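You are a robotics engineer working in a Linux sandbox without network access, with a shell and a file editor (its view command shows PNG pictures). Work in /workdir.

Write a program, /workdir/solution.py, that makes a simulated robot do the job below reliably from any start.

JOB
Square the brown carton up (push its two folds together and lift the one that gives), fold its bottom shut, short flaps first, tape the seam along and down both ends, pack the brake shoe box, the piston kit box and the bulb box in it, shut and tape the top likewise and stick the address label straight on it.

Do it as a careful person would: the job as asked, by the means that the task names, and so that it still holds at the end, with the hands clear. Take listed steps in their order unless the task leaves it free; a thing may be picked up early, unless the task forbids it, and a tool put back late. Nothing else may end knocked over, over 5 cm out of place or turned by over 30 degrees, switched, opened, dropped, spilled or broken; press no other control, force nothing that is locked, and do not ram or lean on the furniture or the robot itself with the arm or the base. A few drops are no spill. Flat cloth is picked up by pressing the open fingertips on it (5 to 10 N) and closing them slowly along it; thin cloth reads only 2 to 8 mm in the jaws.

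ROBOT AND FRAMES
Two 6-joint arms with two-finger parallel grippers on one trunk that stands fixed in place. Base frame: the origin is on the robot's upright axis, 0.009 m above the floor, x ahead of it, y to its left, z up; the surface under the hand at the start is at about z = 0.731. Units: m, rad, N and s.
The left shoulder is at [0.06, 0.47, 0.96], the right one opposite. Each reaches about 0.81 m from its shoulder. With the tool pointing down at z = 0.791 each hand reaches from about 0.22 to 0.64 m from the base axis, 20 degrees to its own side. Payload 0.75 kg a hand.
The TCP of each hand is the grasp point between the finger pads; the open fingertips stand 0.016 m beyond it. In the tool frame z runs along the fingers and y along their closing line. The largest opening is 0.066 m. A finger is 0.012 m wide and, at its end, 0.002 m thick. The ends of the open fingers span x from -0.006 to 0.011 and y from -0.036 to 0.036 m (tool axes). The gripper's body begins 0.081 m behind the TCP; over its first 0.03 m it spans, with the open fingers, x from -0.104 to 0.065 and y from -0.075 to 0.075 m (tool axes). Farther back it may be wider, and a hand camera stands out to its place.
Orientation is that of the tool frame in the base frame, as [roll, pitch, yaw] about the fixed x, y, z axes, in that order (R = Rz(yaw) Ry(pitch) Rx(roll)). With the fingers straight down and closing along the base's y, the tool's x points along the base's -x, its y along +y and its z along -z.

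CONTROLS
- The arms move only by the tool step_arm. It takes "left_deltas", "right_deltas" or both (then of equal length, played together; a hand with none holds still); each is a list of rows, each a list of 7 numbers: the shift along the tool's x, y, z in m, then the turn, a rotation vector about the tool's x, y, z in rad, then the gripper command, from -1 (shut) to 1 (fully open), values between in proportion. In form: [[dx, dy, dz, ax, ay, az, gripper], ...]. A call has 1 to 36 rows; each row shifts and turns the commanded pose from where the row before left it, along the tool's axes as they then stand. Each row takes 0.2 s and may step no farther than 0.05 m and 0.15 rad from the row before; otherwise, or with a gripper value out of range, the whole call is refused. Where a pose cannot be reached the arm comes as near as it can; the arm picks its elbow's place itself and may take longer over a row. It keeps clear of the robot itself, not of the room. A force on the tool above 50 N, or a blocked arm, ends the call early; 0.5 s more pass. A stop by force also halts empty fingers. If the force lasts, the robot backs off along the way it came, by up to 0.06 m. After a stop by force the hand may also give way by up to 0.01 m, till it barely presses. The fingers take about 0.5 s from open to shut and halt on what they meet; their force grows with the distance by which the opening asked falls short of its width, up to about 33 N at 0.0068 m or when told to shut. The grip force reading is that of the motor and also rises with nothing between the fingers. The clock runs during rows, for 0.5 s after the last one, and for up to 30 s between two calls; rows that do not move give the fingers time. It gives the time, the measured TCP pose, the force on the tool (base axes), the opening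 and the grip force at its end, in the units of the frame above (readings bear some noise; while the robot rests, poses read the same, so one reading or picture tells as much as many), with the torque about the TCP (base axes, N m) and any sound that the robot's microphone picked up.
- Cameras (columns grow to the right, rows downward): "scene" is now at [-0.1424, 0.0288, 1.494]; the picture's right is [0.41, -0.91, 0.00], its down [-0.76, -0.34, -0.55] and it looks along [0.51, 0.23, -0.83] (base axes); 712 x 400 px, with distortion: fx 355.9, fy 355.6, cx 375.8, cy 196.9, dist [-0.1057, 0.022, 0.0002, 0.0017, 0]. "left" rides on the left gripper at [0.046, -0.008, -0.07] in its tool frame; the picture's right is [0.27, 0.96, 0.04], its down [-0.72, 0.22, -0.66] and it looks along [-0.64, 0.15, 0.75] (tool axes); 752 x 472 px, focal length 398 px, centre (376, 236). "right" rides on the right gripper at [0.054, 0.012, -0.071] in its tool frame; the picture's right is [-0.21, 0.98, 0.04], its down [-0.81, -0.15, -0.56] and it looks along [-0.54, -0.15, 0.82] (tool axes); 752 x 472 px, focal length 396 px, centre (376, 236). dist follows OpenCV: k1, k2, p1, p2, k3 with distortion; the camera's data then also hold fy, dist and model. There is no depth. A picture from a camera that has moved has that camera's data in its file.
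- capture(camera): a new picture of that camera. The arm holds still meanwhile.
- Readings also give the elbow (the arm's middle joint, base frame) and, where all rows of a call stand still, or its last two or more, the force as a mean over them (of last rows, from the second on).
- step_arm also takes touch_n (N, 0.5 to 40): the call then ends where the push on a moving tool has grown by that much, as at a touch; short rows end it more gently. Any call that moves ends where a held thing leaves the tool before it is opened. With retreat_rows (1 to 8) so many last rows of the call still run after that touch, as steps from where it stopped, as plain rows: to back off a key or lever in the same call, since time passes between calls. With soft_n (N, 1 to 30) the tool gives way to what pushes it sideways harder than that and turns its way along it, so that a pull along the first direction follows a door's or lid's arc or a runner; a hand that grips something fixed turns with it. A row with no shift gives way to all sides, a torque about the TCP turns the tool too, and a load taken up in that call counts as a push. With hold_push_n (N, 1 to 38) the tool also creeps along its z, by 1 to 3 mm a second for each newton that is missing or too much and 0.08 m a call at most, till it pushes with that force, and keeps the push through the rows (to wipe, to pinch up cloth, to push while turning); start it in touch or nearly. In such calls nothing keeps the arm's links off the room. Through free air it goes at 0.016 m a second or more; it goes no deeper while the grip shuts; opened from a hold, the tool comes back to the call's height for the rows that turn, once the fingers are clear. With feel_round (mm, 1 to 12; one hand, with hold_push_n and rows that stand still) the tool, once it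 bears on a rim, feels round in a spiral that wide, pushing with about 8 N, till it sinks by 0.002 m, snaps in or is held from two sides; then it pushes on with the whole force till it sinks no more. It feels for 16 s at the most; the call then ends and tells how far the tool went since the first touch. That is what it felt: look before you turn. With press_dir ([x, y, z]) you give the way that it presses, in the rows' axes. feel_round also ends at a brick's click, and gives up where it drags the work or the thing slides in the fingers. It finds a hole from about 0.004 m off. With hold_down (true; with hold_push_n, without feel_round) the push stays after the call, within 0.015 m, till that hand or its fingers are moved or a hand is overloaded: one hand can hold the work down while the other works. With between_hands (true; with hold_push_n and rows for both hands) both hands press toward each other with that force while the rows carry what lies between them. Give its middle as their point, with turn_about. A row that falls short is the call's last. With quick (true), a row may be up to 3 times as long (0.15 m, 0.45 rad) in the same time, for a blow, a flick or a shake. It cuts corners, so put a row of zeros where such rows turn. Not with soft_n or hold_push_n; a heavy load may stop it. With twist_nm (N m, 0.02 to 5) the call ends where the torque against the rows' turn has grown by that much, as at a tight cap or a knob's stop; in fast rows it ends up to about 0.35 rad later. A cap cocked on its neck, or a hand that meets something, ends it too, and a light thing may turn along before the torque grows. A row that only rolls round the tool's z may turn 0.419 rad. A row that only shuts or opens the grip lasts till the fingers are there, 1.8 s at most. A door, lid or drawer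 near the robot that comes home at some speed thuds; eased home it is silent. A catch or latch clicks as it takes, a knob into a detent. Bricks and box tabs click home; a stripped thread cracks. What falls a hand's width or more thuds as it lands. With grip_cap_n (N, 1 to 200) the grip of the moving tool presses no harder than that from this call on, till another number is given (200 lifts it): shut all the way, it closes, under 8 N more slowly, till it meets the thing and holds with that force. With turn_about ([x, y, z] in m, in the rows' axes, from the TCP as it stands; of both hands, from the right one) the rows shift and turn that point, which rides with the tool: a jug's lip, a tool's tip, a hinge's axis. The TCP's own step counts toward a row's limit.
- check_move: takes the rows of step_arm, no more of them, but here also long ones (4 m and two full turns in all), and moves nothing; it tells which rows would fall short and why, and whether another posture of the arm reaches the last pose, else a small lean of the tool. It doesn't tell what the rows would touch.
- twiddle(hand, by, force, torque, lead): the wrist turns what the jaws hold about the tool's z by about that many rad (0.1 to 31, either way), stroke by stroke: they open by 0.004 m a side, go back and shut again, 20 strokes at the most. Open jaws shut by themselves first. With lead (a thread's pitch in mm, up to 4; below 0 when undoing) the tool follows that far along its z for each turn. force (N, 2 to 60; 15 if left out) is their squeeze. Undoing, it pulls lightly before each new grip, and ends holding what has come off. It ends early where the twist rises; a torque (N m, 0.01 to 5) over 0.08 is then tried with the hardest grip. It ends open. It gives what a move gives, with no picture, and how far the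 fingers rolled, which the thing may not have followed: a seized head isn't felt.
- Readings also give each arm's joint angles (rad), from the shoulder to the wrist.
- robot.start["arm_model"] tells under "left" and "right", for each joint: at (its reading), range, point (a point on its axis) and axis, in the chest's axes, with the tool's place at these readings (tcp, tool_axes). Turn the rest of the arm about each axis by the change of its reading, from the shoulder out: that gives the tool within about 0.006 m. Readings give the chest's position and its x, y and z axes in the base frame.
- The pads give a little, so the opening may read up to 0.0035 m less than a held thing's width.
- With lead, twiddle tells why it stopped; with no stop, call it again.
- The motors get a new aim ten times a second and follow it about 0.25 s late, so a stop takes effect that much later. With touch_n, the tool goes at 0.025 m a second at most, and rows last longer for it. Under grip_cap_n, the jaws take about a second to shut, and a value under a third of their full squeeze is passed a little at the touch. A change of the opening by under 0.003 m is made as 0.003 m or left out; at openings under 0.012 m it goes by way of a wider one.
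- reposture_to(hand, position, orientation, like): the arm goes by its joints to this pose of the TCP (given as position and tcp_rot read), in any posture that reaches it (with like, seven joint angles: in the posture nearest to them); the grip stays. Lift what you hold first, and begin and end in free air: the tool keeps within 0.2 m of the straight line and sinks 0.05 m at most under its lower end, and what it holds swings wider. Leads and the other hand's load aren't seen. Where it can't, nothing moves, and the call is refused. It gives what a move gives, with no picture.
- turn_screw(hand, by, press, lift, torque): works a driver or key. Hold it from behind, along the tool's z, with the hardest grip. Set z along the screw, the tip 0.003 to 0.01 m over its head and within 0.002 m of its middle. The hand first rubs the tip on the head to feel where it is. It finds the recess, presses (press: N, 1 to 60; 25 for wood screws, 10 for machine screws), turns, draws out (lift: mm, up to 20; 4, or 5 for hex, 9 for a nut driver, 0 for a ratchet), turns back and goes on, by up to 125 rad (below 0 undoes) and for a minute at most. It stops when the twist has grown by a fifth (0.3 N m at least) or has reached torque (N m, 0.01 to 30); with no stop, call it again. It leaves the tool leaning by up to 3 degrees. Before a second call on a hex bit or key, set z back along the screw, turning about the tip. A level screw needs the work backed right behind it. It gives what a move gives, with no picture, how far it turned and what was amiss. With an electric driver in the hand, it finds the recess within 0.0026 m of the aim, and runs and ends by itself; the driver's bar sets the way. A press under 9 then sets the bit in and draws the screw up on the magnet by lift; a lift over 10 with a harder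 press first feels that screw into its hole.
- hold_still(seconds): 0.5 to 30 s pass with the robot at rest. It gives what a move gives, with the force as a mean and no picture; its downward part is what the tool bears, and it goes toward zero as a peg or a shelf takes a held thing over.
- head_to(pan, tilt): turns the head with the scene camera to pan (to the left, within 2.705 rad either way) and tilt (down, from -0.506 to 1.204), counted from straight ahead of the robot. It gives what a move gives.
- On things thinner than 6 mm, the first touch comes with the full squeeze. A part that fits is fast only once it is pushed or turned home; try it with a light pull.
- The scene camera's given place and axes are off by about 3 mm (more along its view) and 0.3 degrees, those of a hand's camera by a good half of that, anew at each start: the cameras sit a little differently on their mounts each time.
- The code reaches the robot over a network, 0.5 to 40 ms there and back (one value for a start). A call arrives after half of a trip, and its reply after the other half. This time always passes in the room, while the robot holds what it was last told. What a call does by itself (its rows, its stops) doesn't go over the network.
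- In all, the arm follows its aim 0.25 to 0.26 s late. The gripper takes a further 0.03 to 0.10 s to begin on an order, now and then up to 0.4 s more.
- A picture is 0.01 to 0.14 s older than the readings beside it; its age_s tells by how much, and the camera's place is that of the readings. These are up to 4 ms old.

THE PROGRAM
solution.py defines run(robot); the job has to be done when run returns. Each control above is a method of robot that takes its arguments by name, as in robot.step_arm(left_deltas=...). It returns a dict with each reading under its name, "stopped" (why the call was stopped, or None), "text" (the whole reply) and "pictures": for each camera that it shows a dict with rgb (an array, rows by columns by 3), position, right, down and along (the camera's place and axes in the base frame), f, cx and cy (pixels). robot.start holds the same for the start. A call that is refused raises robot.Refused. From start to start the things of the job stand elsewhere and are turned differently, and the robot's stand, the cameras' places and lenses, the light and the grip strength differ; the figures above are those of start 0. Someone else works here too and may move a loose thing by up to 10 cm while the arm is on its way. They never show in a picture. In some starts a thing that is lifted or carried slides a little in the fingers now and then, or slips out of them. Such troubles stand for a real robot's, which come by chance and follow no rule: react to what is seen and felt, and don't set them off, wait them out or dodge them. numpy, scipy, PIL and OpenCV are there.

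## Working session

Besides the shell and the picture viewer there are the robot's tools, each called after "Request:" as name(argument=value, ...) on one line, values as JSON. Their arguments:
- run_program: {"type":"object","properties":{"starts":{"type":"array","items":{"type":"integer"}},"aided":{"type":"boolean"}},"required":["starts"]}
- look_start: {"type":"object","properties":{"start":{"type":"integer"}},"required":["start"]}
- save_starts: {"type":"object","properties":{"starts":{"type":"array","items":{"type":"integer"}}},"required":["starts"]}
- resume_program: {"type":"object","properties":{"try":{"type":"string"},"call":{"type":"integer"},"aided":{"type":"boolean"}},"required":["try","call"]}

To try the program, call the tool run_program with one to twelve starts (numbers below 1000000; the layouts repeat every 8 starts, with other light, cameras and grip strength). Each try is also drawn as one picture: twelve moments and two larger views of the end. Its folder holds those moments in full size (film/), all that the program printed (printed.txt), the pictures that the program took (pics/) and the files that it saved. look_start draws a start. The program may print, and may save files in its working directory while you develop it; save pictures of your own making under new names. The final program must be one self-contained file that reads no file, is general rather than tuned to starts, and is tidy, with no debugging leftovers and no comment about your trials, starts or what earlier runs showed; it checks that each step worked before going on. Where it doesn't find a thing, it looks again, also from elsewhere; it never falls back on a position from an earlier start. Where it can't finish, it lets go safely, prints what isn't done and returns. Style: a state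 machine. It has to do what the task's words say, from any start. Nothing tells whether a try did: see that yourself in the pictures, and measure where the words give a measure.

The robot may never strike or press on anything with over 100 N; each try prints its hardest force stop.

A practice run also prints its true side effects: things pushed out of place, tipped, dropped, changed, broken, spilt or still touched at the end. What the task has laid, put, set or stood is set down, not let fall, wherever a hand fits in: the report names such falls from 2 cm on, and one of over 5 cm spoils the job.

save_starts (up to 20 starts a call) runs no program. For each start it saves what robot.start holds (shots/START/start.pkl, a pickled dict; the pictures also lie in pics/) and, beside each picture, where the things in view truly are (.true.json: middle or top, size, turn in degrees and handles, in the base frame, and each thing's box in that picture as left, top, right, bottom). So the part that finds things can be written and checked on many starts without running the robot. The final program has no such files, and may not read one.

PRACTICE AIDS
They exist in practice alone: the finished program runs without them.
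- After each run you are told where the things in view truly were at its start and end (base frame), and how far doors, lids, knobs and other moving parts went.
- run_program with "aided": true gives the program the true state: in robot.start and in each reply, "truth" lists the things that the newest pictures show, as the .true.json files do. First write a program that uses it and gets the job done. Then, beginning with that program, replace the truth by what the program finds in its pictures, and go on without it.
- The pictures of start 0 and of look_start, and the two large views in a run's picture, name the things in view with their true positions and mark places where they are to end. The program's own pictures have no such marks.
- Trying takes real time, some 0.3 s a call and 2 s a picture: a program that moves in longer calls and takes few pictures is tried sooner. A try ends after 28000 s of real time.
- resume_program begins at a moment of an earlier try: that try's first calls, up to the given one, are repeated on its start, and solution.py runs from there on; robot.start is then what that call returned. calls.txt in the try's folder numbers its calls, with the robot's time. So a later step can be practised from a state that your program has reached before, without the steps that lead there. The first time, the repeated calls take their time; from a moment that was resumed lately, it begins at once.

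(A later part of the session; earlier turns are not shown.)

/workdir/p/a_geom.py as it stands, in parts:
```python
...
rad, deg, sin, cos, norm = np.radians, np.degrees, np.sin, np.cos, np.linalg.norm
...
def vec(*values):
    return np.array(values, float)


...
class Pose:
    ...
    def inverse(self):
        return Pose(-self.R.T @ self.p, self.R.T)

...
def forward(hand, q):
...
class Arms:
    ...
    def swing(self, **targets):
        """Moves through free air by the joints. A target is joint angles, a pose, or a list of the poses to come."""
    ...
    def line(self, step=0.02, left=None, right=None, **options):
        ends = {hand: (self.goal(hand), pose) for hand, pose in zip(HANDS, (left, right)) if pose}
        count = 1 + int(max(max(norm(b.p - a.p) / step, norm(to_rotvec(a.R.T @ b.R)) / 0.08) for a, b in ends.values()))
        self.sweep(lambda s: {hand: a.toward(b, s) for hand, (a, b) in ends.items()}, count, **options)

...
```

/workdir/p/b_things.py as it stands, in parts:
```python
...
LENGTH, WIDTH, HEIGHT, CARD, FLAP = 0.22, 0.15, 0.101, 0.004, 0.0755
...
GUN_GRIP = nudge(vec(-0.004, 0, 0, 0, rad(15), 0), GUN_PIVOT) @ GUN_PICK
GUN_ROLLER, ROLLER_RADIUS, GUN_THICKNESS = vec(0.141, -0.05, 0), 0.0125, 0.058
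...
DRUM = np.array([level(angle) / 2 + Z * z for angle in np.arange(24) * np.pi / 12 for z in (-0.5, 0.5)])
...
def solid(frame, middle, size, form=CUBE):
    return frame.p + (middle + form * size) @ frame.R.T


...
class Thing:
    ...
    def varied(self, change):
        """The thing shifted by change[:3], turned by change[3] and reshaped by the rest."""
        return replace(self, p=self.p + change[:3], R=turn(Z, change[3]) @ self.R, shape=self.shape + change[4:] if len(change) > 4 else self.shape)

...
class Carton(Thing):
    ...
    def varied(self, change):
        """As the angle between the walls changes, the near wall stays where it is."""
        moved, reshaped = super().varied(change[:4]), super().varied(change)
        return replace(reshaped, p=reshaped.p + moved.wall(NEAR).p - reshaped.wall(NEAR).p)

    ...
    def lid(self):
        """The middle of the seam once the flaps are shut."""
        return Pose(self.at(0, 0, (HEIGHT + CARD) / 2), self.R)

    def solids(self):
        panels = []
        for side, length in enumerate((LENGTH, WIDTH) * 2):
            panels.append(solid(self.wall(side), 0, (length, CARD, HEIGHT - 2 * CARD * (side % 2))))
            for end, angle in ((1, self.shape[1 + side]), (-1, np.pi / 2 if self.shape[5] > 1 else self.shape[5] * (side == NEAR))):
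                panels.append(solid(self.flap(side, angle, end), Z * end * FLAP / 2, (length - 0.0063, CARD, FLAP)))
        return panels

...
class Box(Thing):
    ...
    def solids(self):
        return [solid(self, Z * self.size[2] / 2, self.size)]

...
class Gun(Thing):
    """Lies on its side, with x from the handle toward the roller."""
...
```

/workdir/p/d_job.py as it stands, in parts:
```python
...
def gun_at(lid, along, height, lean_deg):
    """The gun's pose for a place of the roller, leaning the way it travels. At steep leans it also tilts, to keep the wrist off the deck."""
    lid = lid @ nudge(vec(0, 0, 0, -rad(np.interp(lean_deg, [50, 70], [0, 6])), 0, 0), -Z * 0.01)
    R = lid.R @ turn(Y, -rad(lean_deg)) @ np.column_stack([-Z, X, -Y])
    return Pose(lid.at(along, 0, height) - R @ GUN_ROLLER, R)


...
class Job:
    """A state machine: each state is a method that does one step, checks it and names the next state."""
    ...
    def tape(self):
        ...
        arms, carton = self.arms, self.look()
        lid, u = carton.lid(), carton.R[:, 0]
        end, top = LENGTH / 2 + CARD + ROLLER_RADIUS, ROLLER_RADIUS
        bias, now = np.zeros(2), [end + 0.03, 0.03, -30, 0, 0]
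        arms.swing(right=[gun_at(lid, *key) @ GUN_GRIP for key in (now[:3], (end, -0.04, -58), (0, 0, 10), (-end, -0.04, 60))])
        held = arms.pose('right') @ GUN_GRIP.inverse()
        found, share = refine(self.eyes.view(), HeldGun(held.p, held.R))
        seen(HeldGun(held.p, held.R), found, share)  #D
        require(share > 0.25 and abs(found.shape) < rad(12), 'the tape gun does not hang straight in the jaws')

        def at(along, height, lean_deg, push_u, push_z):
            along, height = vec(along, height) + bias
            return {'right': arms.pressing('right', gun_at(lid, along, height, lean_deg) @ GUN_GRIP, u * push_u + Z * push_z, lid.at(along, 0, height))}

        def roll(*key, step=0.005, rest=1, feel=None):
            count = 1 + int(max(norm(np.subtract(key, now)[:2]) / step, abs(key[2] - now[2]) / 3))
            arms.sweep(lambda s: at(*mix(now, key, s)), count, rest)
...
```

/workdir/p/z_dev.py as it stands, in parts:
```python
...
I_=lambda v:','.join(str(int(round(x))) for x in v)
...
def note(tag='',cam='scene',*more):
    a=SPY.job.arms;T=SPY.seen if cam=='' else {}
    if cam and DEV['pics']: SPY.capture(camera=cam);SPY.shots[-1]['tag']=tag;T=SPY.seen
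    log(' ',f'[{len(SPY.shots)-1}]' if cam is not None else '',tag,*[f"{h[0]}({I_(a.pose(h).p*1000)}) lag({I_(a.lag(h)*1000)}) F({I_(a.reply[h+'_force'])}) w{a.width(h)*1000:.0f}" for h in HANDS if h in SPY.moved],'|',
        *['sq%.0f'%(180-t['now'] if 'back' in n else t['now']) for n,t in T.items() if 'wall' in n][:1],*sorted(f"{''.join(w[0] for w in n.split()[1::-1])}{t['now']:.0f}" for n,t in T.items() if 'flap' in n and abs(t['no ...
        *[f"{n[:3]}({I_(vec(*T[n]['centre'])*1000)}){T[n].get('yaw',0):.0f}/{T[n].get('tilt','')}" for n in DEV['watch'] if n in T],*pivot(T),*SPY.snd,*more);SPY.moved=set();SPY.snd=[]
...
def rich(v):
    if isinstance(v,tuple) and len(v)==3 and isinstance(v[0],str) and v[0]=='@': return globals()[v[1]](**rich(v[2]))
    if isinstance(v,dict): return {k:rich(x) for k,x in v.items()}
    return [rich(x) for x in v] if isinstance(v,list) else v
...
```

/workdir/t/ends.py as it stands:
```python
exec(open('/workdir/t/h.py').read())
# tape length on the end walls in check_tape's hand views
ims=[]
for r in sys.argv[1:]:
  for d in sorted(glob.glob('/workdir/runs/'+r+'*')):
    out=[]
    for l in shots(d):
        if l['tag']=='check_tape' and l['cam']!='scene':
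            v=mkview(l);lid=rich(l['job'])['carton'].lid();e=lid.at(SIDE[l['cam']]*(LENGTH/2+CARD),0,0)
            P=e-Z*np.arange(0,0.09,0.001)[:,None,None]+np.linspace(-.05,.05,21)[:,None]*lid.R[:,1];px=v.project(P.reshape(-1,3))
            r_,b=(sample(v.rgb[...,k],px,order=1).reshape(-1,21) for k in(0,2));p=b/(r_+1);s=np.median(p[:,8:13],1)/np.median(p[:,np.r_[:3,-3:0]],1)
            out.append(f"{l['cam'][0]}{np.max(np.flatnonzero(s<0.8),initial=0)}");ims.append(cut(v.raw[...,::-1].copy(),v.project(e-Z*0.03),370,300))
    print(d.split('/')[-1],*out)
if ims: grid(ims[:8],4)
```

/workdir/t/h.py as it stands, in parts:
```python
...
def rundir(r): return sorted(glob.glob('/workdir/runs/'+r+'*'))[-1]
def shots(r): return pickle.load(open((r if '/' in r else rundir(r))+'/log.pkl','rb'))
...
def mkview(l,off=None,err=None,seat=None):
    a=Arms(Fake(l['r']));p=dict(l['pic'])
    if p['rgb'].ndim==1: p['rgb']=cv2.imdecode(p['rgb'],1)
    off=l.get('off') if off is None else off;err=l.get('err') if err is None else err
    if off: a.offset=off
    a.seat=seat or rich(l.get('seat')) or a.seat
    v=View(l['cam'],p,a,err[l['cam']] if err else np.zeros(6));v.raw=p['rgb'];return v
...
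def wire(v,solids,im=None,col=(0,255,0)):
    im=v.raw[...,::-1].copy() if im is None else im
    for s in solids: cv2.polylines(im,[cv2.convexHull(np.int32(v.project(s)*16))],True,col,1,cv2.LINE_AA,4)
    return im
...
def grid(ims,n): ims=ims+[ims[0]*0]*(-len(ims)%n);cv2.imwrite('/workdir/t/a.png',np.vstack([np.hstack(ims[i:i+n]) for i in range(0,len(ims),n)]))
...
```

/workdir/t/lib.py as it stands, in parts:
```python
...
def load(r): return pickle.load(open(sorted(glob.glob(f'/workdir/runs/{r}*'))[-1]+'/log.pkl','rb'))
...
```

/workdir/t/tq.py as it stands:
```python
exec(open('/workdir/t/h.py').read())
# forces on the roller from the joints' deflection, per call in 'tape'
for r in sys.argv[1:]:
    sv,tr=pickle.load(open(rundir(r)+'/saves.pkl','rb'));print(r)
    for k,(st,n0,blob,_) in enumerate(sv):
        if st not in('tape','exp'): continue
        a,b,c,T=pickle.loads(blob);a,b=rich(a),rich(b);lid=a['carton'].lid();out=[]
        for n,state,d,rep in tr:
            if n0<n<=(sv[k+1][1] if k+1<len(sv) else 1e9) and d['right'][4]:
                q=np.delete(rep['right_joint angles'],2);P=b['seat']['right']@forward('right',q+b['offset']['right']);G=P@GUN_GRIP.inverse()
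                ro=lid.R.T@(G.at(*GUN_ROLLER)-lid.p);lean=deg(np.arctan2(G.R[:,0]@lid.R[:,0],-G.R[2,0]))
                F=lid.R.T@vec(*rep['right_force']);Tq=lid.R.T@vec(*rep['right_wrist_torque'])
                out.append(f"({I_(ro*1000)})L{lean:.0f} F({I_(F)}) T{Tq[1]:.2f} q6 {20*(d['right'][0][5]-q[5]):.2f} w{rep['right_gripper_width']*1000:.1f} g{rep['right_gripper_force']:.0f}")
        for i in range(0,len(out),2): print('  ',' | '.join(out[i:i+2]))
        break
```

Request:
run_program(starts=[25,27,29,30], aided=true)

```text
start 25: the program ran to its end; ended at 1130 s after 597 calls; force stops 0; side effects: none; picture: runs/107_start25/film.png
truly, at the start (base frame, m): brake shoe box middle [0.297, 0.317, 0.769], turned -70.0 degrees; brown carton inside top [0.302, 0.033, 0.827], turned -64.0 degrees; piston kit box middle [0.38, 0.297, 0.77], turned -79.0 degrees; bulb box middle [0.448, 0.305, 0.767], turned -91.0 degrees; address label middle [0.546, 0.308, 0.824], turned -106.0 degrees; brown carton front bottom flap middle [0.262, 0.014, 0.75], turned to 0.0 degrees (shut 90.0, open 0.0); brown carton left bottom flap middle [0.25, 0.047, 0.757], turned to 0.0 degrees (shut 90.0, open 0.0); brown carton left wall middle [0.326, 0.084, 0.757], turned to 2.0 degrees (shut 90.0, open 0.0); brown carton back bottom flap middle [0.328, -0.121, 0.759], turned to 0.0 degrees (shut 90.0, open 0.0); brown carton back wall middle [0.408, -0.082, 0.759], turned to 178.0 degrees (shut 90.0, open 0.0); brown carton left top flap middle [0.403, 0.122, 0.757], turned to 0.0 degrees (shut 90.0, open 0.0); brown carton front top flap middle [0.422, 0.092, 0.75], turned to 0.0 degrees (shut 90.0, open 0.0); label feeder middle [0.571, 0.301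, 0.786], turned -106.0 degrees; brown carton back top flap middle [0.488, -0.042, 0.759], turned to 0.0 degrees (shut 90.0, open 0.0); carton leaflet middle [0.689, -0.02, 0.881], turned -89.0 degrees
truly, at the end (base frame, m): address label middle [0.424, -0.074, 0.853], turned -148.0 degrees; brown carton right top flap middle [0.464, -0.141, 0.848], turned to 89.9 degrees (shut 90.0, open 0.0); brown carton back top flap middle [0.393, -0.099, 0.851], turned to 90.2 degrees (shut 90.0, open 0.0); red tape gun middle [0.475, -0.351, 0.777], turned 42.0 degrees; brown carton back wall middle [0.36, -0.119, 0.801], turned to 90.6 degrees (shut 90.0, open 0.0); brown carton right wall middle [0.484, -0.174, 0.801], turned to 89.4 degrees (shut 90.0, open 0.0); brown carton front top flap middle [0.458, -0.057, 0.851], turned to 90.3 degrees (shut 90.0, open 0.0); label feeder middle [0.571, 0.301, 0.786], turned -106.0 degrees; brown carton left top flap middle [0.387, -0.015, 0.848], turned to 89.9 degrees (shut 90.0, open 0.0)
truly, parts that move: brown carton front bottom flap turns from 90 (shut) to 0 (open) degrees: 0 at the start, 0 to 90.3 on the way, 90 at the end; brown carton left bottom flap turns from 90 (shut) to 0 (open) degrees: 0 at the start, 0 to 128 on the way, 89.7 at the end; brown carton left wall turns from 90 (shut) to 0 (open) degrees: 2 at the start, 2 to 135 on the way, 89.4 at the end; brown carton back bottom flap turns from 90 (shut) to 0 (open) degrees: 0 at the start, 0 to 90.3 on the way, 90 at the end; brown carton back wall turns from 90 (shut) to 0 (open) degrees: 178 at the start, 45 to 178 on the way, 90.6 at the end; brown carton left top flap turns from 90 (shut) to 0 (open) degrees: 0 at the start, 0 to 121.9 on the way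, 89.9 at the end; brown carton front top flap turns from 90 (shut) to 0 (open) degrees: 0 at the start, -0.4 to 90.3 on the way, 90.3 at the end; brown carton back top flap turns from 90 (shut) to 0 (open) degrees: 0 at the start, -0.8 to 90.3 on the way, 90.2 at the end

start 27: the program ran to its end; ended at 622 s after 326 calls; force stops 0; side effects: pa carton back bottom is still touched; pa carton front bottom is still touched; pa gun is still touched; picture: runs/107_start27/film.png
truly, at the start (base frame, m): brake shoe box middle [0.302, 0.265, 0.755], turned -77.0 degrees; brown carton inside top [0.383, 0.041, 0.811], turned -87.0 degrees; piston kit box middle [0.388, 0.317, 0.757], turned -77.0 degrees; bulb box middle [0.465, 0.276, 0.753], turned -92.0 degrees; address label middle [0.573, 0.283, 0.808], turned -82.0 degrees; brown carton back bottom flap middle [0.348, -0.111, 0.744], turned to 0.0 degrees (shut 90.0, open 0.0); brown carton front bottom flap middle [0.339, 0.038, 0.735], turned to 0.0 degrees (shut 90.0, open 0.0); brown carton back wall middle [0.436, -0.106, 0.744], turned to 178.0 degrees (shut 90.0, open 0.0); brown carton left bottom flap middle [0.341, 0.074, 0.741], turned to 0.0 degrees (shut 90.0, open 0.0); brown carton left wall middle [0.426, 0.078, 0.741], turned to 2.0 degrees (shut 90.0, open 0.0); brown carton back top flap middle [0.525, -0.101, 0.744], turned to 0.0 degrees (shut 90.0, open 0.0); brown carton front top flap middle [0.517, 0.048, 0.735], turned to 0.0 degrees (shut 90.0, open 0.0); brown carton left top flap middle [0.511, 0.083, 0.741], turned to 0.0 degrees (shut 90.0, open 0.0); label feeder middle [0.598, 0.287, 0.77], turned -82.0 degrees; carton leaflet middle [0.701, -0.019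, 0.866], turned -90.0 degrees
truly, at the end (base frame, m): brown carton middle [0.326, -0.127, 0.859], turned -70.0 degrees; brake shoe box middle [0.302, 0.265, 0.755], turned -77.0 degrees; brown carton inside top [0.398, -0.1, 0.904], turned -70.0 degrees; piston kit box middle [0.388, 0.317, 0.757], turned -77.0 degrees; bulb box middle [0.465, 0.276, 0.753], turned -92.0 degrees; address label middle [0.573, 0.283, 0.808], turned -82.0 degrees; brown carton left bottom flap middle [0.373, -0.031, 0.906], turned to 90.0 degrees (shut 90.0, open 0.0); brown carton front bottom flap middle [0.362, -0.114, 0.91], turned to 90.3 degrees (shut 90.0, open 0.0); brown carton back bottom flap middle [0.435, -0.087, 0.91], turned to 90.2 degrees (shut 90.0, open 0.0); brown carton left wall middle [0.36, 0.004, 0.859], turned to 89.8 degrees (shut 90.0, open 0.0); brown carton back wall middle [0.471, -0.074, 0.859], turned to 90.2 degrees (shut 90.0, open 0.0); red tape gun middle [0.483, -0.347, 1.028], turned 104.0 degrees; brown carton right bottom flap middle [0.424, -0.17, 0.906], turned to 90.0 degrees (shut 90.0, open 0.0); brown carton left top flap middle [0.36, 0.004, 0.774], turned to -0.0 degrees (shut 90.0, open 0.0); brown carton right wall middle [0.437, -0.206, 0.859], turned to 89.8 degrees (shut 90.0, open 0.0); brown carton front top flap middle [0.327, -0.127, 0.771], turned to 0.8 degrees (shut 90.0, open 0.0)
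truly, parts that move: brown carton back bottom flap turns from 90 (shut) to 0 (open) degrees: 0 at the start, -1.3 to 90.3 on the way, 90.2 at the end; brown carton front bottom flap turns from 90 (shut) to 0 (open) degrees: 0 at the start, 0 to 90.4 on the way, 90.3 at the end; brown carton back wall turns from 90 (shut) to 0 (open) degrees: 178 at the start, 45 to 178 on the way, 90.2 at the end; brown carton left bottom flap turns from 90 (shut) to 0 (open) degrees: 0 at the start, 0 to 129.8 on the way, 90 at the end; brown carton left wall turns from 90 (shut) to 0 (open) degrees: 2 at the start, 2 to 135 on the way, 89.8 at the end; brown carton back top flap turns from 90 (shut) to 0 (open) degrees: 0 at the start, -1.3 to 2.2 on the way, 0.1 at the end; brown carton front top flap turns from 90 (shut) to 0 (open) degrees: 0 at the start, -1.3 to 3 on the way, 0.8 at the end; brown carton left top flap turns from 90 (shut) to 0 (open) degrees: 0 at the start, 0 to 0 on the way, -0 at the end
check_tape: the tape does not run along the whole seam and down both ends
tape: the tape gun does not hang straight in the jaws

start 29: the program ran to its end; ended at 1127 s after 595 calls; force stops 0; side effects: none; picture: runs/107_start29/film.png
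truly, at the start (base frame, m): brown carton middle [0.446, -0.056, 0.748], turned -101.0 degrees; brake shoe box middle [0.664, 0.099, 0.766], turned 97.0 degrees; brown carton inside top [0.402, -0.047, 0.825], turned -101.0 degrees; piston kit box middle [0.432, 0.139, 0.768], turned 97.0 degrees; bulb box middle [0.569, 0.195, 0.764], turned -89.0 degrees; address label middle [0.741, 0.217, 0.822], turned -128.0 degrees; brown carton front bottom flap middle [0.359, -0.038, 0.748], turned to 0.0 degrees (shut 90.0, open 0.0); brown carton left bottom flap middle [0.369, -0.005, 0.755], turned to 0.0 degrees (shut 90.0, open 0.0); brown carton back bottom flap middle [0.329, -0.185, 0.757], turned to 0.0 degrees (shut 90.0, open 0.0); brown carton left wall middle [0.453, -0.022, 0.755], turned to 2.0 degrees (shut 90.0, open 0.0); brown carton back wall middle [0.416, -0.203, 0.757], turned to 178.0 degrees (shut 90.0, open 0.0); brown carton left top flap middle [0.536, -0.038, 0.755], turned to 0.0 degrees (shut 90.0, open 0.0); brown carton front top flap middle [0.533, -0.074, 0.748], turned to 0.0 degrees (shut 90.0, open 0.0); brown carton back top flap middle [0.503, -0.22, 0.757], turned to 0.0 degrees (shut 90.0, open 0.0); red tape gun middle [0.481, -0.432, 0.776], turned 28.0 degrees
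truly, at the end (base frame, m): address label middle [0.399, -0.099, 0.851], turned -152.0 degrees; brown carton right top flap middle [0.432, -0.165, 0.846], turned to 90.0 degrees (shut 90.0, open 0.0); brown carton back top flap middle [0.366, -0.12, 0.85], turned to 90.2 degrees (shut 90.0, open 0.0); brown carton right wall middle [0.451, -0.199, 0.799], turned to 88.0 degrees (shut 90.0, open 0.0); brown carton back wall middle [0.332, -0.137, 0.799], turned to 92.0 degrees (shut 90.0, open 0.0); red tape gun middle [0.484, -0.437, 0.776], turned 28.0 degrees; brown carton front top flap middle [0.432, -0.079, 0.849], turned to 90.3 degrees (shut 90.0, open 0.0); brown carton left top flap middle [0.366, -0.034, 0.846], turned to 90.0 degrees (shut 90.0, open 0.0)
truly, parts that move: brown carton front bottom flap turns from 90 (shut) to 0 (open) degrees: 0 at the start, -0.6 to 90.3 on the way, 90 at the end; brown carton left bottom flap turns from 90 (shut) to 0 (open) degrees: 0 at the start, 0 to 129.7 on the way, 89.7 at the end; brown carton back bottom flap turns from 90 (shut) to 0 (open) degrees: 0 at the start, -0.5 to 90.3 on the way, 90 at the end; brown carton left wall turns from 90 (shut) to 0 (open) degrees: 2 at the start, 2 to 135 on the way, 88 at the end; brown carton back wall turns from 90 (shut) to 0 (open) degrees: 178 at the start, 45 to 178 on the way, 92 at the end; brown carton left top flap turns from 90 (shut) to 0 (open) degrees: 0 at the start, 0 to 121.8 on the way, 90 at the end; brown carton front top flap turns from 90 (shut) to 0 (open) degrees: 0 at the start, -0.9 to 90.3 on the way, 90.3 at the end; brown carton back top flap turns from 90 (shut) to 0 (open) degrees: 0 at the start, -1.5 to 90.3 on the way, 90.2 at the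 end

start 30: the program ran to its end; ended at 371 s after 204 calls; force stops 1, the hardest at 58 N; side effects: pa carton front bottom is still touched; pa gun is still touched; pa carton back bottom is still touched; picture: runs/107_start30/film.png
truly, at the start (base frame, m): brown carton middle [0.451, -0.105, 0.737], turned -105.0 degrees; brake shoe box middle [0.476, 0.147, 0.758], turned 62.0 degrees; brown carton inside top [0.408, -0.094, 0.814], turned -105.0 degrees; piston kit box middle [0.391, 0.169, 0.759], turned 65.0 degrees; bulb box middle [0.555, 0.093, 0.756], turned -115.0 degrees; address label middle [0.657, 0.089, 0.81], turned -105.0 degrees; brown carton back bottom flap middle [0.327, -0.227, 0.746], turned to 0.0 degrees (shut 90.0, open 0.0); brown carton back wall middle [0.413, -0.25, 0.746], turned to 178.0 degrees (shut 90.0, open 0.0); brown carton front bottom flap middle [0.365, -0.082, 0.737], turned to 0.0 degrees (shut 90.0, open 0.0); brown carton left bottom flap middle [0.378, -0.049, 0.744], turned to 0.0 degrees (shut 90.0, open 0.0); brown carton left wall middle [0.46, -0.071, 0.744], turned to 2.0 degrees (shut 90.0, open 0.0); brown carton back top flap middle [0.499, -0.272, 0.746], turned to 0.0 degrees (shut 90.0, open 0.0); brown carton front top flap middle [0.537, -0.127, 0.737], turned to 0.0 degrees (shut 90.0, open 0.0); brown carton left top flap middle [0.542, -0.092, 0.744], turned to 0.0 degrees (shut 90.0, open 0.0); carton leaflet middle [0.716, -0.252, 0.868], turned -105.0 degrees; red tape gun middle [0.411, -0.478, 0.764], turned -29.0 degrees
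truly, at the end (base frame, m): brown carton middle [0.362, -0.12, 0.86], turned -60.0 degrees; brake shoe box middle [0.476, 0.151, 0.758], turned 62.0 degrees; brown carton inside top [0.429, -0.081, 0.904], turned -60.0 degrees; piston kit box middle [0.391, 0.169, 0.759], turned 65.0 degrees; bulb box middle [0.555, 0.093, 0.756], turned -115.0 degrees; address label middle [0.657, 0.089, 0.81], turned -105.0 degrees; brown carton front bottom flap middle [0.393, -0.102, 0.927], turned to 65.3 degrees (shut 90.0, open 0.0); brown carton left bottom flap middle [0.392, -0.018, 0.908], turned to 88.2 degrees (shut 90.0, open 0.0); brown carton back bottom flap middle [0.469, -0.059, 0.932], turned to 54.3 degrees (shut 90.0, open 0.0); brown carton right bottom flap middle [0.466, -0.145, 0.908], turned to 88.0 degrees (shut 90.0, open 0.0); red tape gun middle [0.345, -0.077, 0.95], turned 120.0 degrees; brown carton left wall middle [0.373, 0.016, 0.86], turned to 89.7 degrees (shut 90.0, open 0.0); brown carton back wall middle [0.496, -0.043, 0.859], turned to 90.3 degrees (shut 90.0, open 0.0); brown carton front top flap middle [0.355, -0.124, 0.772], turned to -12.4 degrees (shut 90.0, open 0.0); brown carton left top flap middle [0.373, 0.015, 0.775], turned to 0.0 degrees (shut 90.0, open 0.0); brown carton back top flap middle [0.486, -0.049, 0.772], turned to 15.6 degrees (shut 90.0, open 0.0)
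truly, parts that move: brown carton back bottom flap turns from 90 (shut) to 0 (open) degrees: 0 at the start, 0 to 90.3 on the way, 54.3 at the end; brown carton back wall turns from 90 (shut) to 0 (open) degrees: 178 at the start, 45 to 178 on the way, 90.3 at the end; brown carton front bottom flap turns from 90 (shut) to 0 (open) degrees: 0 at the start, 0 to 90.3 on the way, 65.3 at the end; brown carton left bottom flap turns from 90 (shut) to 0 (open) degrees: 0 at the start, 0 to 128.4 on the way, 88.2 at the end; brown carton left wall turns from 90 (shut) to 0 (open) degrees: 2 at the start, 2 to 135 on the way, 89.7 at the end; brown carton back top flap turns from 90 (shut) to 0 (open) degrees: 0 at the start, -2.1 to 15.6 on the way, 15.6 at the end; brown carton front top flap turns from 90 (shut) to 0 (open) degrees: 0 at the start, -12.4 to 4 on the way, -12.4 at the end; brown carton left top flap turns from 90 (shut) to 0 (open) degrees: 0 at the start, 0 to 0 on the way, 0 at the end
take_gun: stopped in row 1 (right hand): the force on the tool passed its limit at 58 N (the readings are from after the stop); the commanded pose is now the measured one
hold_flaps: the long flaps have not come down on the short ones
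```

```bash
cd /workdir; ./LS 107
```

```text
107_start25: == 38 done call 597 t=1130
107_start27: == 21 recover call 326 t=622
76:  [77] TROUBLE the tape does not run along the whole seam and down both ends | sq90 bb90 bf90 bl90 br90 bro(321,-139,859)-55/90
104:  [96] TROUBLE the tape gun does not hang straight in the jaws | sq90 bb90 bf90 bl90 br90 bro(326,-127,859)-70/90 droop2
107_start29: == 38 done call 595 t=1127
107_start30: == 13 recover call 204 t=371
60:  STOP 183 stopped in row 1 (right hand): the force on the tool passed its limit at 58 N (the readings are from after the stop); the commanded pose is now the measured one
61:  [62] TROUBLE stopped in row 1 (right hand): the force on the tool passed its limit at 58 N (the readings are from after the stop); the commanded pose is now the measured one r(341,-460,753) lag(0
68:  [66] TROUBLE the long flaps have not come down on the short ones | sq90 bb54 bf65 bl88 br88 tf-12 bro(362,-120,860)-60/90
```

```bash
cd /workdir; ./LT 107_start25 107_start27 107_start29 | cut -c1-620; sed -n 55,68p runs/107_start30/log.txt | cut -c1-220; ls runs/107_start25/film | tail -4
```

```text
107_start25
droop61 droop1 seen 5 0.59   roll 142,-41>1,1,-2 126,-41>-1,-1,1 126,-38>-2,-1,-1 126,-22>-6,-3,-3r 126,-3>-7,-3,-4 128,20>-6,-2,0 103,20>-3,1,0 101,12>-3,2,-2r 88,20>-4,1,0 86,12>-2,-3,-2r 70,12>3,-2,-3 0,12>2,1,-2rr -60,12>3,0,-4rr -103,12>2,0,-4r -132,12>-5,0,-5 -132,-13>-3,0,-2 -126,-13>5,3,3 -126,-16>9,0,1r -126,-31>12,-3,-2 -126,-50>13,-5,-3 -126,-50>14,0,5s -152,-50>13,0,-2 -166,60>16,1,0 100,100>17,2,1 top 48..50   tape 57,56,57,56,55   tape 75,76,74,73,73
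droop62 droop1 seen 6 0.54   roll 142,-41>-1,-1,-4 126,-41>-1,0,-1 126,-38>-1,-2,-2 126,-22>-2,-2,-3 126,-3>-5,-2,-3r 128,20>-6,-1,-1 103,20>-3,1,1 101,12>-1,0,-2r 88,20>-3,0,-2 86,12>-1,0,-2r 70,12>3,1,-2 0,12>3,0,-2rr -60,12>4,1,-3rr -103,12>4,-1,-5r -132,12>-6,-2,-8r -132,-13>-5,-2,-5 -126,-13>6,-1,-13r -126,-16>12,-5,-26 -126,-31>14,-5,-18 -126,-50>16,-3,0 -126,-50>17,0,4s -152,-50>19,0,-4 -166,60>16,1,-2 100,100>14,0,1 top 48..53   tape 53,52,53,52,51   tape 72,70,67,65,64 
107_start27
droop61 droop1 seen -2 0.33   roll 142,-41>0,2,-1 126,-41>0,0,-2r 126,-38>-1,0,-3 126,-22>-2,-1,-3r 126,-3>-2,-1,-4r 128,20>-3,-1,1 103,20>-1,1,0 101,12>2,3,4r 88,20>-2,1,6 86,12>1,1,4r 70,12>3,2,3 0,12>3,2,3rr -60,12>4,0,2r -103,12>3,-1,0 -132,12>-3,-3,-6s -132,-13>0,0,-2 -126,-13>4,2,-12 -126,-16>7,0,-18 -126,-31>12,-2,-7 -126,-50>15,-4,-2 -126,-50>15,2,4 -152,-50>15,0,0 -166,60>15,1,0 100,100>15,1,0 top 103..46   tape 102,100,100,100,99   tape 74,75,74,75,74
droop60 droop0 seen -2 0.20 
107_start29
droop62 droop0 seen 2 0.35   roll 142,-41>1,0,-2 126,-41>-3,-1,0 126,-38>-4,-1,-2 126,-22>-5,-1,-4r 126,-3>-6,-2,-4r 128,20>-7,2,-1 103,20>-3,0,1 101,12>-1,1,1r 88,20>-3,1,3 86,12>-1,1,1r 70,12>0,0,0 0,12>2,2,0rr -60,12>2,1,-1rr -103,12>2,0,-3rr -132,12>-3,0,-5 -132,-13>-4,0,-2 -126,-13>5,4,0 -126,-16>7,2,1r -126,-31>9,-1,-1 -126,-50>9,-4,-2 -126,-50>12,2,5 -152,-50>8,0,-2 -166,60>8,0,1s 100,100>8,0,-1 top 41..43   tape 61,59,60,58,58   tape 66,65,64,65,64
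droop61 droop-1 seen 3 0.66   roll 142,-41>-1,-1,-4 126,-41>-2,-1,1r 126,-38>-2,-1,-1 126,-22>-4,-2,-3r 126,-3>-7,-2,-2 128,20>-7,-1,0 103,20>-3,1,0 101,12>0,1,-1r 88,20>-2,0,-2 86,12>-1,1,-2r 70,12>4,1,-3 0,12>2,1,-2rr -60,12>3,-1,-3rr -103,12>4,-2,-6rr -132,12>-8,-3,-8 -132,-13>-6,-1,-5 -126,-13>5,2,-9 -126,-16>9,-2,-13r -126,-31>13,-1,0r -126,-50>15,-4,-1sr -126,-50>13,1,4s -152,-50>16,0,-5 -166,60>15,-1,-2 100,100>14,0,-2 top 42..45   tape 60,59,59,59,58   tape 62,61,60,61,62 
  [59] pressed l(397,-46,930) lag(-8,2,-27) F(6,-6,22) w52 | sq90 bb90 bf90 bl90 tb2 bro(347,-130,862)-60/90 -1,6,1
== 9 take_gun call 176 t=321
  [60] look tape (418,-478,762,-29) by(0,0,0) 0 0.81 r(329,-349,1121) lag(1,-1,-1) F(2,0,-5) w0 | sq90 bb90 bf90 bl90 br90 tb-2 tf4 bro(342,-133,862)-60/90
  [61] look tape (414,-477,762,-28) by(-4,1,0) 0 1.00 r(348,-458,840) lag(-1,-1,-2) F(1,1,4) w34 | sq90 bb90 bf90 bl90 br90 tb-2 tf4 bro(342,-133,862)-60/90 confirm
   around r(342,-456,753) lag(1,-1,-5) F(-10,0,25) w34 |
  STOP 183 stopped in row 1 (right hand): the force on the tool passed its limit at 58 N (the readings are from after the stop); the commanded pose is now the measured one
  [62] TROUBLE stopped in row 1 (right hand): the force on the tool passed its limit at 58 N (the readings are from after the stop); the commanded pose is now the measured one r(341,-460,753) lag(0,1,-1) F(-2,0,7) w21 | 
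== 10 recover call 185 t=336
== 11 check_place call 195 t=360
  [63] look carto(414,-93,859,-59) by(-3,0,0) 89,53,90,52,88,3 0.88 l(325,358,1130) lag(5,-8,-10) F(6,-2,4) w66 r(330,-350,1118) lag(0,0,2) F(-6,-4,-10) w19 | sq90 bb53 bf53 bl87 br87 tf2 bro(344,-131,862)-60/90
== 12 hold_flaps call 196 t=360
  [64] look carto(414,-93,859,-59) by(0,0,0) 89,53,92,52,88,3 0.88 | sq90 bb53 bf53 bl87 br87 tf2 bro(344,-131,862)-60/90
  [65] shut l(420,-40,959) lag(-4,7,-39) F(-10,10,-1) w0 r(408,-133,946) lag(-8,-3,-33) F(1,-2,28) w19 | sq90 bb54 bf65 bl88 br88 tf-12 bro(362,-120,860)-60/90 6,1,30 3,4,22
  [66] TROUBLE the long flaps have not come down on the short ones | sq90 bb54 bf65 bl88 br88 tf-12 bro(362,-120,860)-60/90
08_943s.png
09_1044s.png
10_1053s.png
11_1130s.png
```

View /workdir/runs/107_start25/film.png

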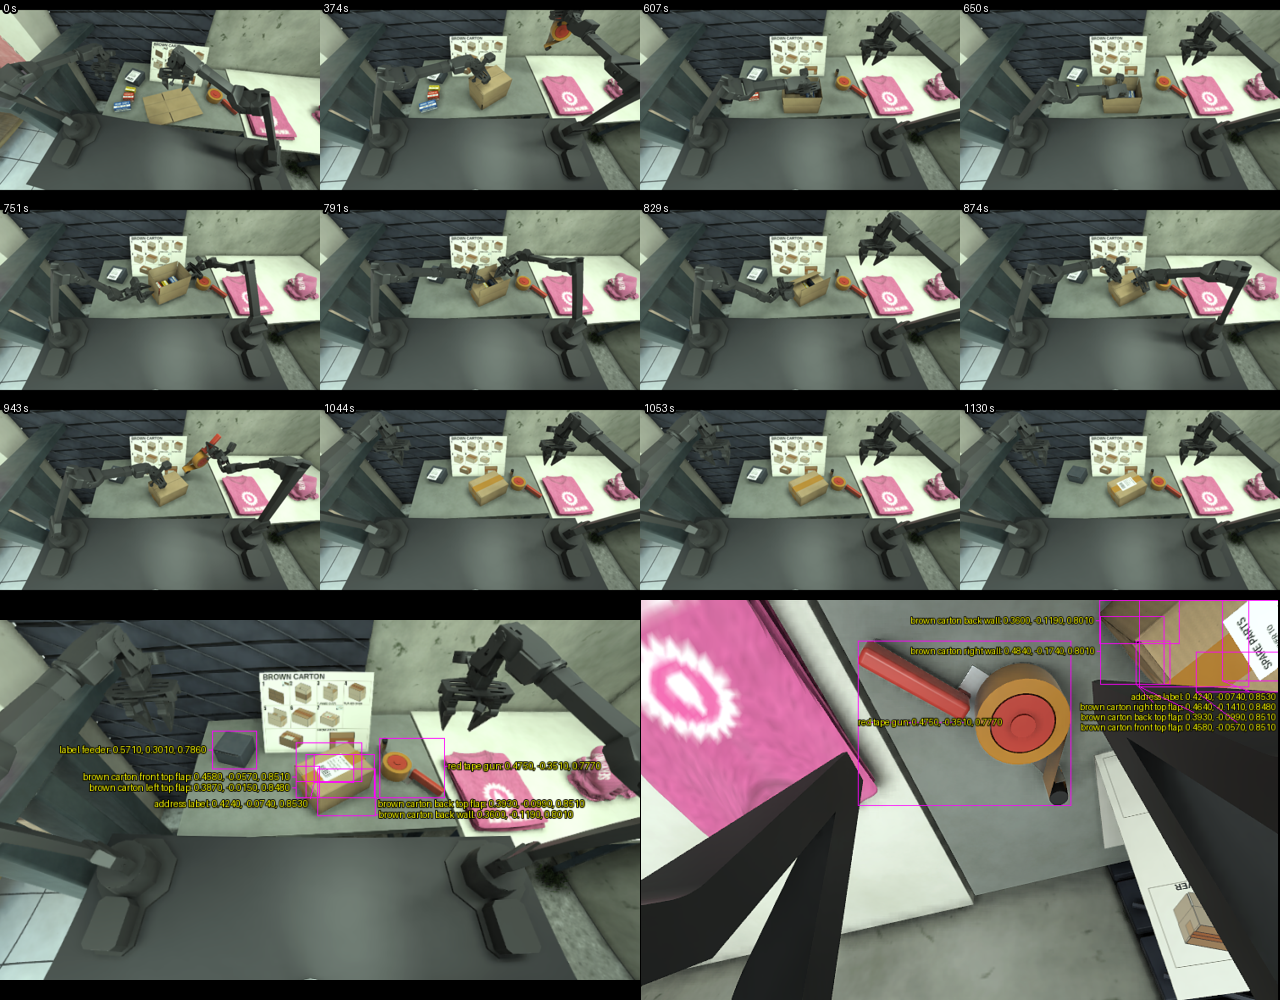

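```bash
cd /workdir && sed -n 62,76p runs/107_start27/log.txt | grep -v roll | sed -E 's/ (sq|b[bflr])9[0-9]//g' | cut -c1-210; cat t/gw.py; python3 t/tq.py 107_start27 | sed -n 6,10p
```

```text
  [67] beside r(414,-230,1062) lag(0,1,1) F(12,2,-2) w19 | tf2 bro(299,-134,859)-64/90 droop61
  [68] righted r(412,-229,1079) lag(-2,2,1) F(0,-2,-2) w18 | tf2 bro(299,-134,859)-64/90 droop1
== 11 tape call 204 t=370
  [69] look carto(374,-100,857,-63) by(0,0,0) 89,90,89,97,90,5 0.93 r(612,-470,1260) lag(2,0,-2) F(-2,-1,-2) w18 | tf2 bro(299,-134,859)-64/90 droop1
  [70] look tape (494,-342,1040,121) by(-2,-1,4) -2 0.33 r(519,-357,1117) lag(1,0,-3) F(10,1,-7) w18 | tf2 bro(299,-134,859)-64/90 droop1
  [71] hold l(390,24,925) lag(0,6,-29) F(2,2,29) w0 r(424,-168,1148) lag(0,1,-12) F(-4,-4,2) w18 | tf2 bro(298,-132,859)-64/90 droop-1
  [72] end r(245,195,932) lag(9,-3,1) F(-1,3,0) w19 | bro(321,-143,860)-57/90 droop-2 78
== 12 put_gun call 237 t=443
== 13 check_tape call 247 t=476
  [73] look carto(392,-95,857,-55) by(18,5,8) 89,90,91,98,90,2 0.80 l(329,350,1120) lag(1,0,0) F(7,-4,4) w0 r(331,-351,1120) lag(-1,1,0) F(2,0,-5) w34 | bro(321,-139,859)-55/90
  tape 103,103,103,103,103,103,102,102,102,101,101,101,101,96,60,45,45,44,45,45,45,45,44,45,45,45,45,45,46,46,46,46,46,46,46
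  tape 102,100,100,100,99
  tape 74,75,74,75,74
  [77] TROUBLE the tape does not run along the whole seam and down both ends l(329,351,1121) lag(1,-1,-1) F(1,-1,-4) w66 r(330,-349,1121) lag(0,-1,-1) F(2,0,-5) w66 | bro(321,-139,859)-55/90
exec(open('/workdir/t/h.py').read())
for r in sorted(sum((glob.glob(f'/workdir/runs/{a}*') for a in sys.argv[1:]),[])):
    T={}
    for i,s in enumerate(shots(r)):
        now={t['name']:t for t in s['truth'] or []};T.update(now)
        if s['tag'] in('ready','hold','end','try') and 'red tape gun' in now:
            g=now['red tape gun'];j=rich(s['job']);c=j['carton'];w=level(rad(T['brown carton']['yaw']+90))
            mid=vec(*T['brown carton inside']['top']);C,H=vec(*g['centre']),vec(*g['handles'][0])
            P=rich(s['seat'])['right']@forward('right',np.delete(s['r']['right_joint angles'],2)+s['off']['right'])@GUN_GRIP.inverse()
            print(r[-11:],i,s['tag'],'true h,c,roller',I_(vec((H-mid)@w,(C-mid)@w,(C+(C-H)*1.45-mid)@w)*1000),'think',I_(vec(*[(P.at(*x)-c.p)@c.R[:,1] for x in((-.088,-.017,0),(0,0,0),GUN_ROLLER)])*1000),'carton',I_([(mid-c.p)@w*1000]),'c uz err',I_(((C-mid)-(P.p-c.p))@c.R[:,[0,2]]*1000),{k:g[k] for k in('yaw','tilt')},round(deg(heading(c.R[:,0]))))

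   (103,3,17)L5 F(1,2,10) T0.10 q6 0.18 w18.4 g23 | (86,1,27)L5 F(0,2,-12) T0.13 q6 0.15 w18.4 g23
   (87,1,17)L5 F(-1,4,7) T0.09 q6 0.18 w18.4 g23 | (73,2,15)L6 F(3,-7,4) T0.03 q6 0.09 w18.4 g23
   (3,2,15)L10 F(5,-7,6) T-0.21 q6 0.32 w18.4 g24 | (-56,0,14)L21 F(7,-5,6) T-0.51 q6 0.77 w18.4 g23
   (-100,-2,12)L31 F(9,-5,4) T-0.76 q6 1.08 w18.6 g23 | (-136,-3,6)L49 F(11,-7,-3) T0.41 q6 -0.06 w18.4 g23
   (-133,0,-15)L78 F(14,-8,-1) T0.47 q6 0.02 w18.4 g23 | (-122,1,-25)L80 F(-26,14,-15) T0.72 q6 -0.40 w18.6 g23
```

```bash
cd /workdir && python3 t/gw.py 106 107_start27 107_start29 | cut -c1-170; cat > t/x.py <<'EOF'
exec(open('/workdir/t/h.py').read())
for r in('106','107_start27','107_start25','107_start29'):
    sv,tr=pickle.load(open(rundir(r)+'/saves.pkl','rb'));print(r)
    T=[t for t in tr if t[1]=='tape' and t[2]['right'][4]][11:15]
    for n,st,d,rep in T:
        q=np.delete(rep['right_joint angles'],2);print('  q',I_(deg(q)),' aim-q',I_((d['right'][0]-q)*1000),' lead',I_(d['right'][2]*1000),'t%.1f'%rep['time_s'])
EOF
python3 t/x.py
```

```text
106_start25 7 hold true h,c,roller -7,-9,-12 think 4,-18,-55 carton 5 c uz err -1,-48 {'yaw': -68.0, 'tilt': 90} -62
106_start25 8 end true h,c,roller -14,-17,-22 think 3,-20,-56 carton 6 c uz err -1,-59 {'yaw': -63.0, 'tilt': 93} -62
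107_start27 71 hold true h,c,roller -8,-9,-10 think 1,1,2 carton -6 c uz err 1,-48 {'yaw': -69.0, 'tilt': 90} -63
107_start27 72 end true h,c,roller 17,2,-21 think 6,5,-4 carton 8 c uz err -9,-55 {'yaw': -67.0, 'tilt': 89} -63
107_start29 69 hold true h,c,roller -3,-5,-6 think 1,1,1 carton 2 c uz err 2,-46 {'yaw': -61.0, 'tilt': 90} -58
107_start29 70 end true h,c,roller -6,-10,-14 think 5,4,-4 carton 2 c uz err 0,-53 {'yaw': -61.0, 'tilt': 88} -58
107_start29 158 hold true h,c,roller -2,-3,-3 think 0,1,1 carton -1 c uz err 2,48 {'yaw': -63.0, 'tilt': 90} -62
107_start29 159 end true h,c,roller 7,-2,-14 think 7,5,-4 carton 0 c uz err -4,39 {'yaw': -67.0, 'tilt': 88} -62
106
  q 47,-12,122,47,-30,-46  aim-q 8,13,8,17,2,-3  lead 3,20,-10,3,-3,-4 t394.1
  q 63,-4,114,67,-42,-69  aim-q 0,13,7,3,9,20  lead 3,21,-10,4,-3,-4 t406.2
  q 76,10,98,78,-53,-93  aim-q 3,13,4,17,7,33  lead 3,23,-10,5,-3,-4 t409.6
  q 84,26,79,84,-60,-114  aim-q 0,7,5,14,9,46  lead 3,26,-9,5,-3,-4 t412.3
107_start27
  q 46,-4,128,24,-49,-28  aim-q 4,8,9,7,17,5  lead 3,20,-10,3,-3,-4 t397.4
  q 60,3,120,39,-53,-46  aim-q 4,13,15,13,12,16  lead 3,21,-9,4,-3,-4 t409.5
  q 72,12,107,49,-55,-66  aim-q 3,14,11,17,11,38  lead 3,23,-9,4,-3,-4 t412.9
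  q 78,22,94,56,-54,-83  aim-q 2,13,10,20,7,54  lead 3,25,-9,5,3,-4 t415.5
107_start25
  q 39,-2,122,8,-48,-11  aim-q 4,19,4,5,7,10  lead 3,21,-2,2,-2,-4 t401.6
  q 54,2,118,27,-50,-32  aim-q 6,17,11,10,12,14  lead 3,22,-10,3,-3,-4 t413.6
  q 67,9,109,40,-52,-55  aim-q 7,15,10,15,7,35  lead 3,23,-10,4,-3,-4 t417.0
  q 76,17,99,49,-54,-73  aim-q 4,14,13,14,11,58  lead 3,24,-10,4,-3,-4 t419.6
107_start29
  q 45,-2,123,11,-48,-17  aim-q 0,11,14,-5,5,14  lead 3,21,-10,3,-3,-4 t399.3
  q 59,3,117,27,-51,-36  aim-q 5,13,16,10,8,16  lead 3,22,-10,4,-3,-4 t411.4
  q 72,12,106,39,-54,-58  aim-q 5,13,14,18,8,35  lead 3,23,-10,4,-3,-4 t414.8
  q 79,21,94,47,-54,-76  aim-q 3,9,17,13,10,63  lead 3,25,-9,5,-3,-4 t417.4
```

```bash
cd /workdir && cat > p/y_dev_exp.py <<'EOF'
def exp(self):
    arms=self.arms;lid=self.look().lid();end=LENGTH/2+CARD+ROLLER_RADIUS
    arms.swing(right=[gun_at(lid,*key)@GUN_GRIP for key in((end+0.03,0.03,-30),(end,-0.04,-58),(0,0,10),(-end,-0.04,60))])
    note('ready','left');note('ready')
    arms.line(right=gun_at(lid,end+0.02,-0.015,-40)@GUN_GRIP);note('ready','left');note('ready')
    look=self.look
    def shifted():
        self.look=look;c=look();return c.varied(vec(*c.R[:,1]*0.009,0))
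    self.look=shifted
    arms.line(right=gun_at(lid,end+0.03,0.03,-30)@GUN_GRIP)
    return 'tape'
Job.exp=exp
EOF
sed -i "s/require(share > 0.25 and abs(found.shape)/require(share > 0.1 and abs(found.shape)/" p/d_job.py; ./mk2 -r 107_start27 -i 11 -state exp -stop tip_over; rm p/y_dev_exp.py
```

```text
resume 107_start27 call 204 tape
```

Request:
resume_program(try="107_start27", call=204, aided=true)

```text
start 27: the program ran to its end; ended at 378 s after 8 calls; force stops 0; side effects: pa carton back bottom is still touched; pa carton front bottom is still touched; pa gun is still touched; picture: runs/108_start27/film.png
truly, at the start (base frame, m): brake shoe box middle [0.302, 0.265, 0.755], turned -77.0 degrees; brown carton inside top [0.383, 0.041, 0.811], turned -87.0 degrees; piston kit box middle [0.388, 0.317, 0.757], turned -77.0 degrees; bulb box middle [0.465, 0.276, 0.753], turned -92.0 degrees; address label middle [0.573, 0.283, 0.808], turned -82.0 degrees; brown carton back bottom flap middle [0.348, -0.111, 0.744], turned to 0.0 degrees (shut 90.0, open 0.0); brown carton front bottom flap middle [0.339, 0.038, 0.735], turned to 0.0 degrees (shut 90.0, open 0.0); brown carton back wall middle [0.436, -0.106, 0.744], turned to 178.0 degrees (shut 90.0, open 0.0); brown carton left bottom flap middle [0.341, 0.074, 0.741], turned to 0.0 degrees (shut 90.0, open 0.0); brown carton left wall middle [0.426, 0.078, 0.741], turned to 2.0 degrees (shut 90.0, open 0.0); brown carton back top flap middle [0.525, -0.101, 0.744], turned to 0.0 degrees (shut 90.0, open 0.0); brown carton front top flap middle [0.517, 0.048, 0.735], turned to 0.0 degrees (shut 90.0, open 0.0); brown carton left top flap middle [0.511, 0.083, 0.741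], turned to 0.0 degrees (shut 90.0, open 0.0); label feeder middle [0.598, 0.287, 0.77], turned -82.0 degrees; carton leaflet middle [0.701, -0.019, 0.866], turned -90.0 degrees
truly, at the end (base frame, m): brown carton middle [0.299, -0.134, 0.859], turned -64.0 degrees; brake shoe box middle [0.302, 0.265, 0.755], turned -77.0 degrees; brown carton inside top [0.368, -0.101, 0.904], turned -64.0 degrees; piston kit box middle [0.388, 0.317, 0.757], turned -77.0 degrees; bulb box middle [0.465, 0.276, 0.753], turned -92.0 degrees; address label middle [0.573, 0.283, 0.808], turned -82.0 degrees; brown carton left bottom flap middle [0.335, -0.035, 0.906], turned to 90.0 degrees (shut 90.0, open 0.0); brown carton back bottom flap middle [0.403, -0.084, 0.91], turned to 90.3 degrees (shut 90.0, open 0.0); brown carton front bottom flap middle [0.333, -0.118, 0.91], turned to 90.3 degrees (shut 90.0, open 0.0); brown carton left wall middle [0.319, 0.0, 0.859], turned to 89.8 degrees (shut 90.0, open 0.0); red tape gun middle [0.483, -0.34, 1.038], turned 112.0 degrees; brown carton right bottom flap middle [0.4, -0.167, 0.906], turned to 90.0 degrees (shut 90.0, open 0.0); brown carton left top flap middle [0.319, 0.0, 0.774], turned to -0.0 degrees (shut 90.0, open 0.0); brown carton right wall middle [0.417, -0.201, 0.859], turned to 89.8 degrees (shut 90.0, open 0.0); brown carton front top flap middle [0.3, -0.134, 0.771], turned to 2.5 degrees (shut 90.0, open 0.0); brown carton right top flap middle [0.417, -0.201, 0.774], turned to -0.0 degrees (shut 90.0, open 0.0)
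truly, parts that move: brown carton back bottom flap turns from 90 (shut) to 0 (open) degrees: 0 at the start, -1.3 to 90.3 on the way, 90.3 at the end; brown carton front bottom flap turns from 90 (shut) to 0 (open) degrees: 0 at the start, 0 to 90.4 on the way, 90.3 at the end; brown carton back wall turns from 90 (shut) to 0 (open) degrees: 178 at the start, 45 to 178 on the way, 90.2 at the end; brown carton left bottom flap turns from 90 (shut) to 0 (open) degrees: 0 at the start, 0 to 129.8 on the way, 90 at the end; brown carton left wall turns from 90 (shut) to 0 (open) degrees: 2 at the start, 2 to 135 on the way, 89.8 at the end; brown carton back top flap turns from 90 (shut) to 0 (open) degrees: 0 at the start, -1.3 to 2.1 on the way, -0.9 at the end; brown carton front top flap turns from 90 (shut) to 0 (open) degrees: 0 at the start, -0.8 to 3 on the way, 2.5 at the end; brown carton left top flap turns from 90 (shut) to 0 (open) degrees: 0 at the start, 0 to 0 on the way, -0 at the end
EXCEPTION
```

```bash
cd /workdir && ./LT 108 | cut -c1-620; python3 t/gw.py 108 | cut -c1-150; python3 t/ends.py 108; cat > t/x.py <<'EOF'
exec(open('/workdir/t/h.py').read())
ims=[]
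for l in shots('108'):
    if l['tag']=='ready' and l['cam']=='left':
        v=mkview(l);P=rich(l['seat'])['right']@forward('right',np.delete(l['r']['right_joint angles'],2)+l['off']['right'])@GUN_GRIP.inverse();g=Gun(P.p,P.R);c=rich(l['job'])['carton']
        ims.append(wire(v,g.solids()+[solid(g,GUN_ROLLER,(.025,.025,.05),DRUM),np.array([c.lid().at(x,0,0) for x in(0.05,0.11)])]))
grid(ims,2)
EOF
python3 t/x.py
```

```text
108

108_start27 1 ready true h,c,roller -5,-5,-4 think -1,-1,-1 carton -6 c uz err -4,-46 {'yaw': 113.0, 'tilt': 89} -63
108_start27 2 ready true h,c,roller -5,-5,-4 think -1,-1,-1 carton -6 c uz err -4,-46 {'yaw': 113.0, 'tilt': 89} -63
108_start27 3 ready true h,c,roller -4,-3,-1 think 0,0,0 carton -6 c uz err -4,-46 {'yaw': 114.0, 'tilt': 88} -63
108_start27 4 ready true h,c,roller -4,-3,-1 think 0,0,0 carton -6 c uz err -4,-46 {'yaw': 114.0, 'tilt': 88} -63
108_start27awk: fatal: cannot open file `runs/108/log.txt' for reading: No such file or directory
```

```bash
cd /workdir && tail -3 runs/108*/log.txt | cut -c1-200
```

```text
                                      ~~~~~~~~~~~~^^^^^^^^^^^^^^^^^^^^^^^^^^^^^^^^^^^^^^^^^^^^^^^^^^^^^^^^^^^^^^^^^^^^^^^^^^^^^^^^^^^^^^^^^^^^^^^^^^^^^^^^^^^^^^^^^^^^^^^^^^^^^^^^^^^^^^^^^^^^^^^^^^^^^^
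AttributeError: Can't get local object 'exp.<locals>.shifted'
```

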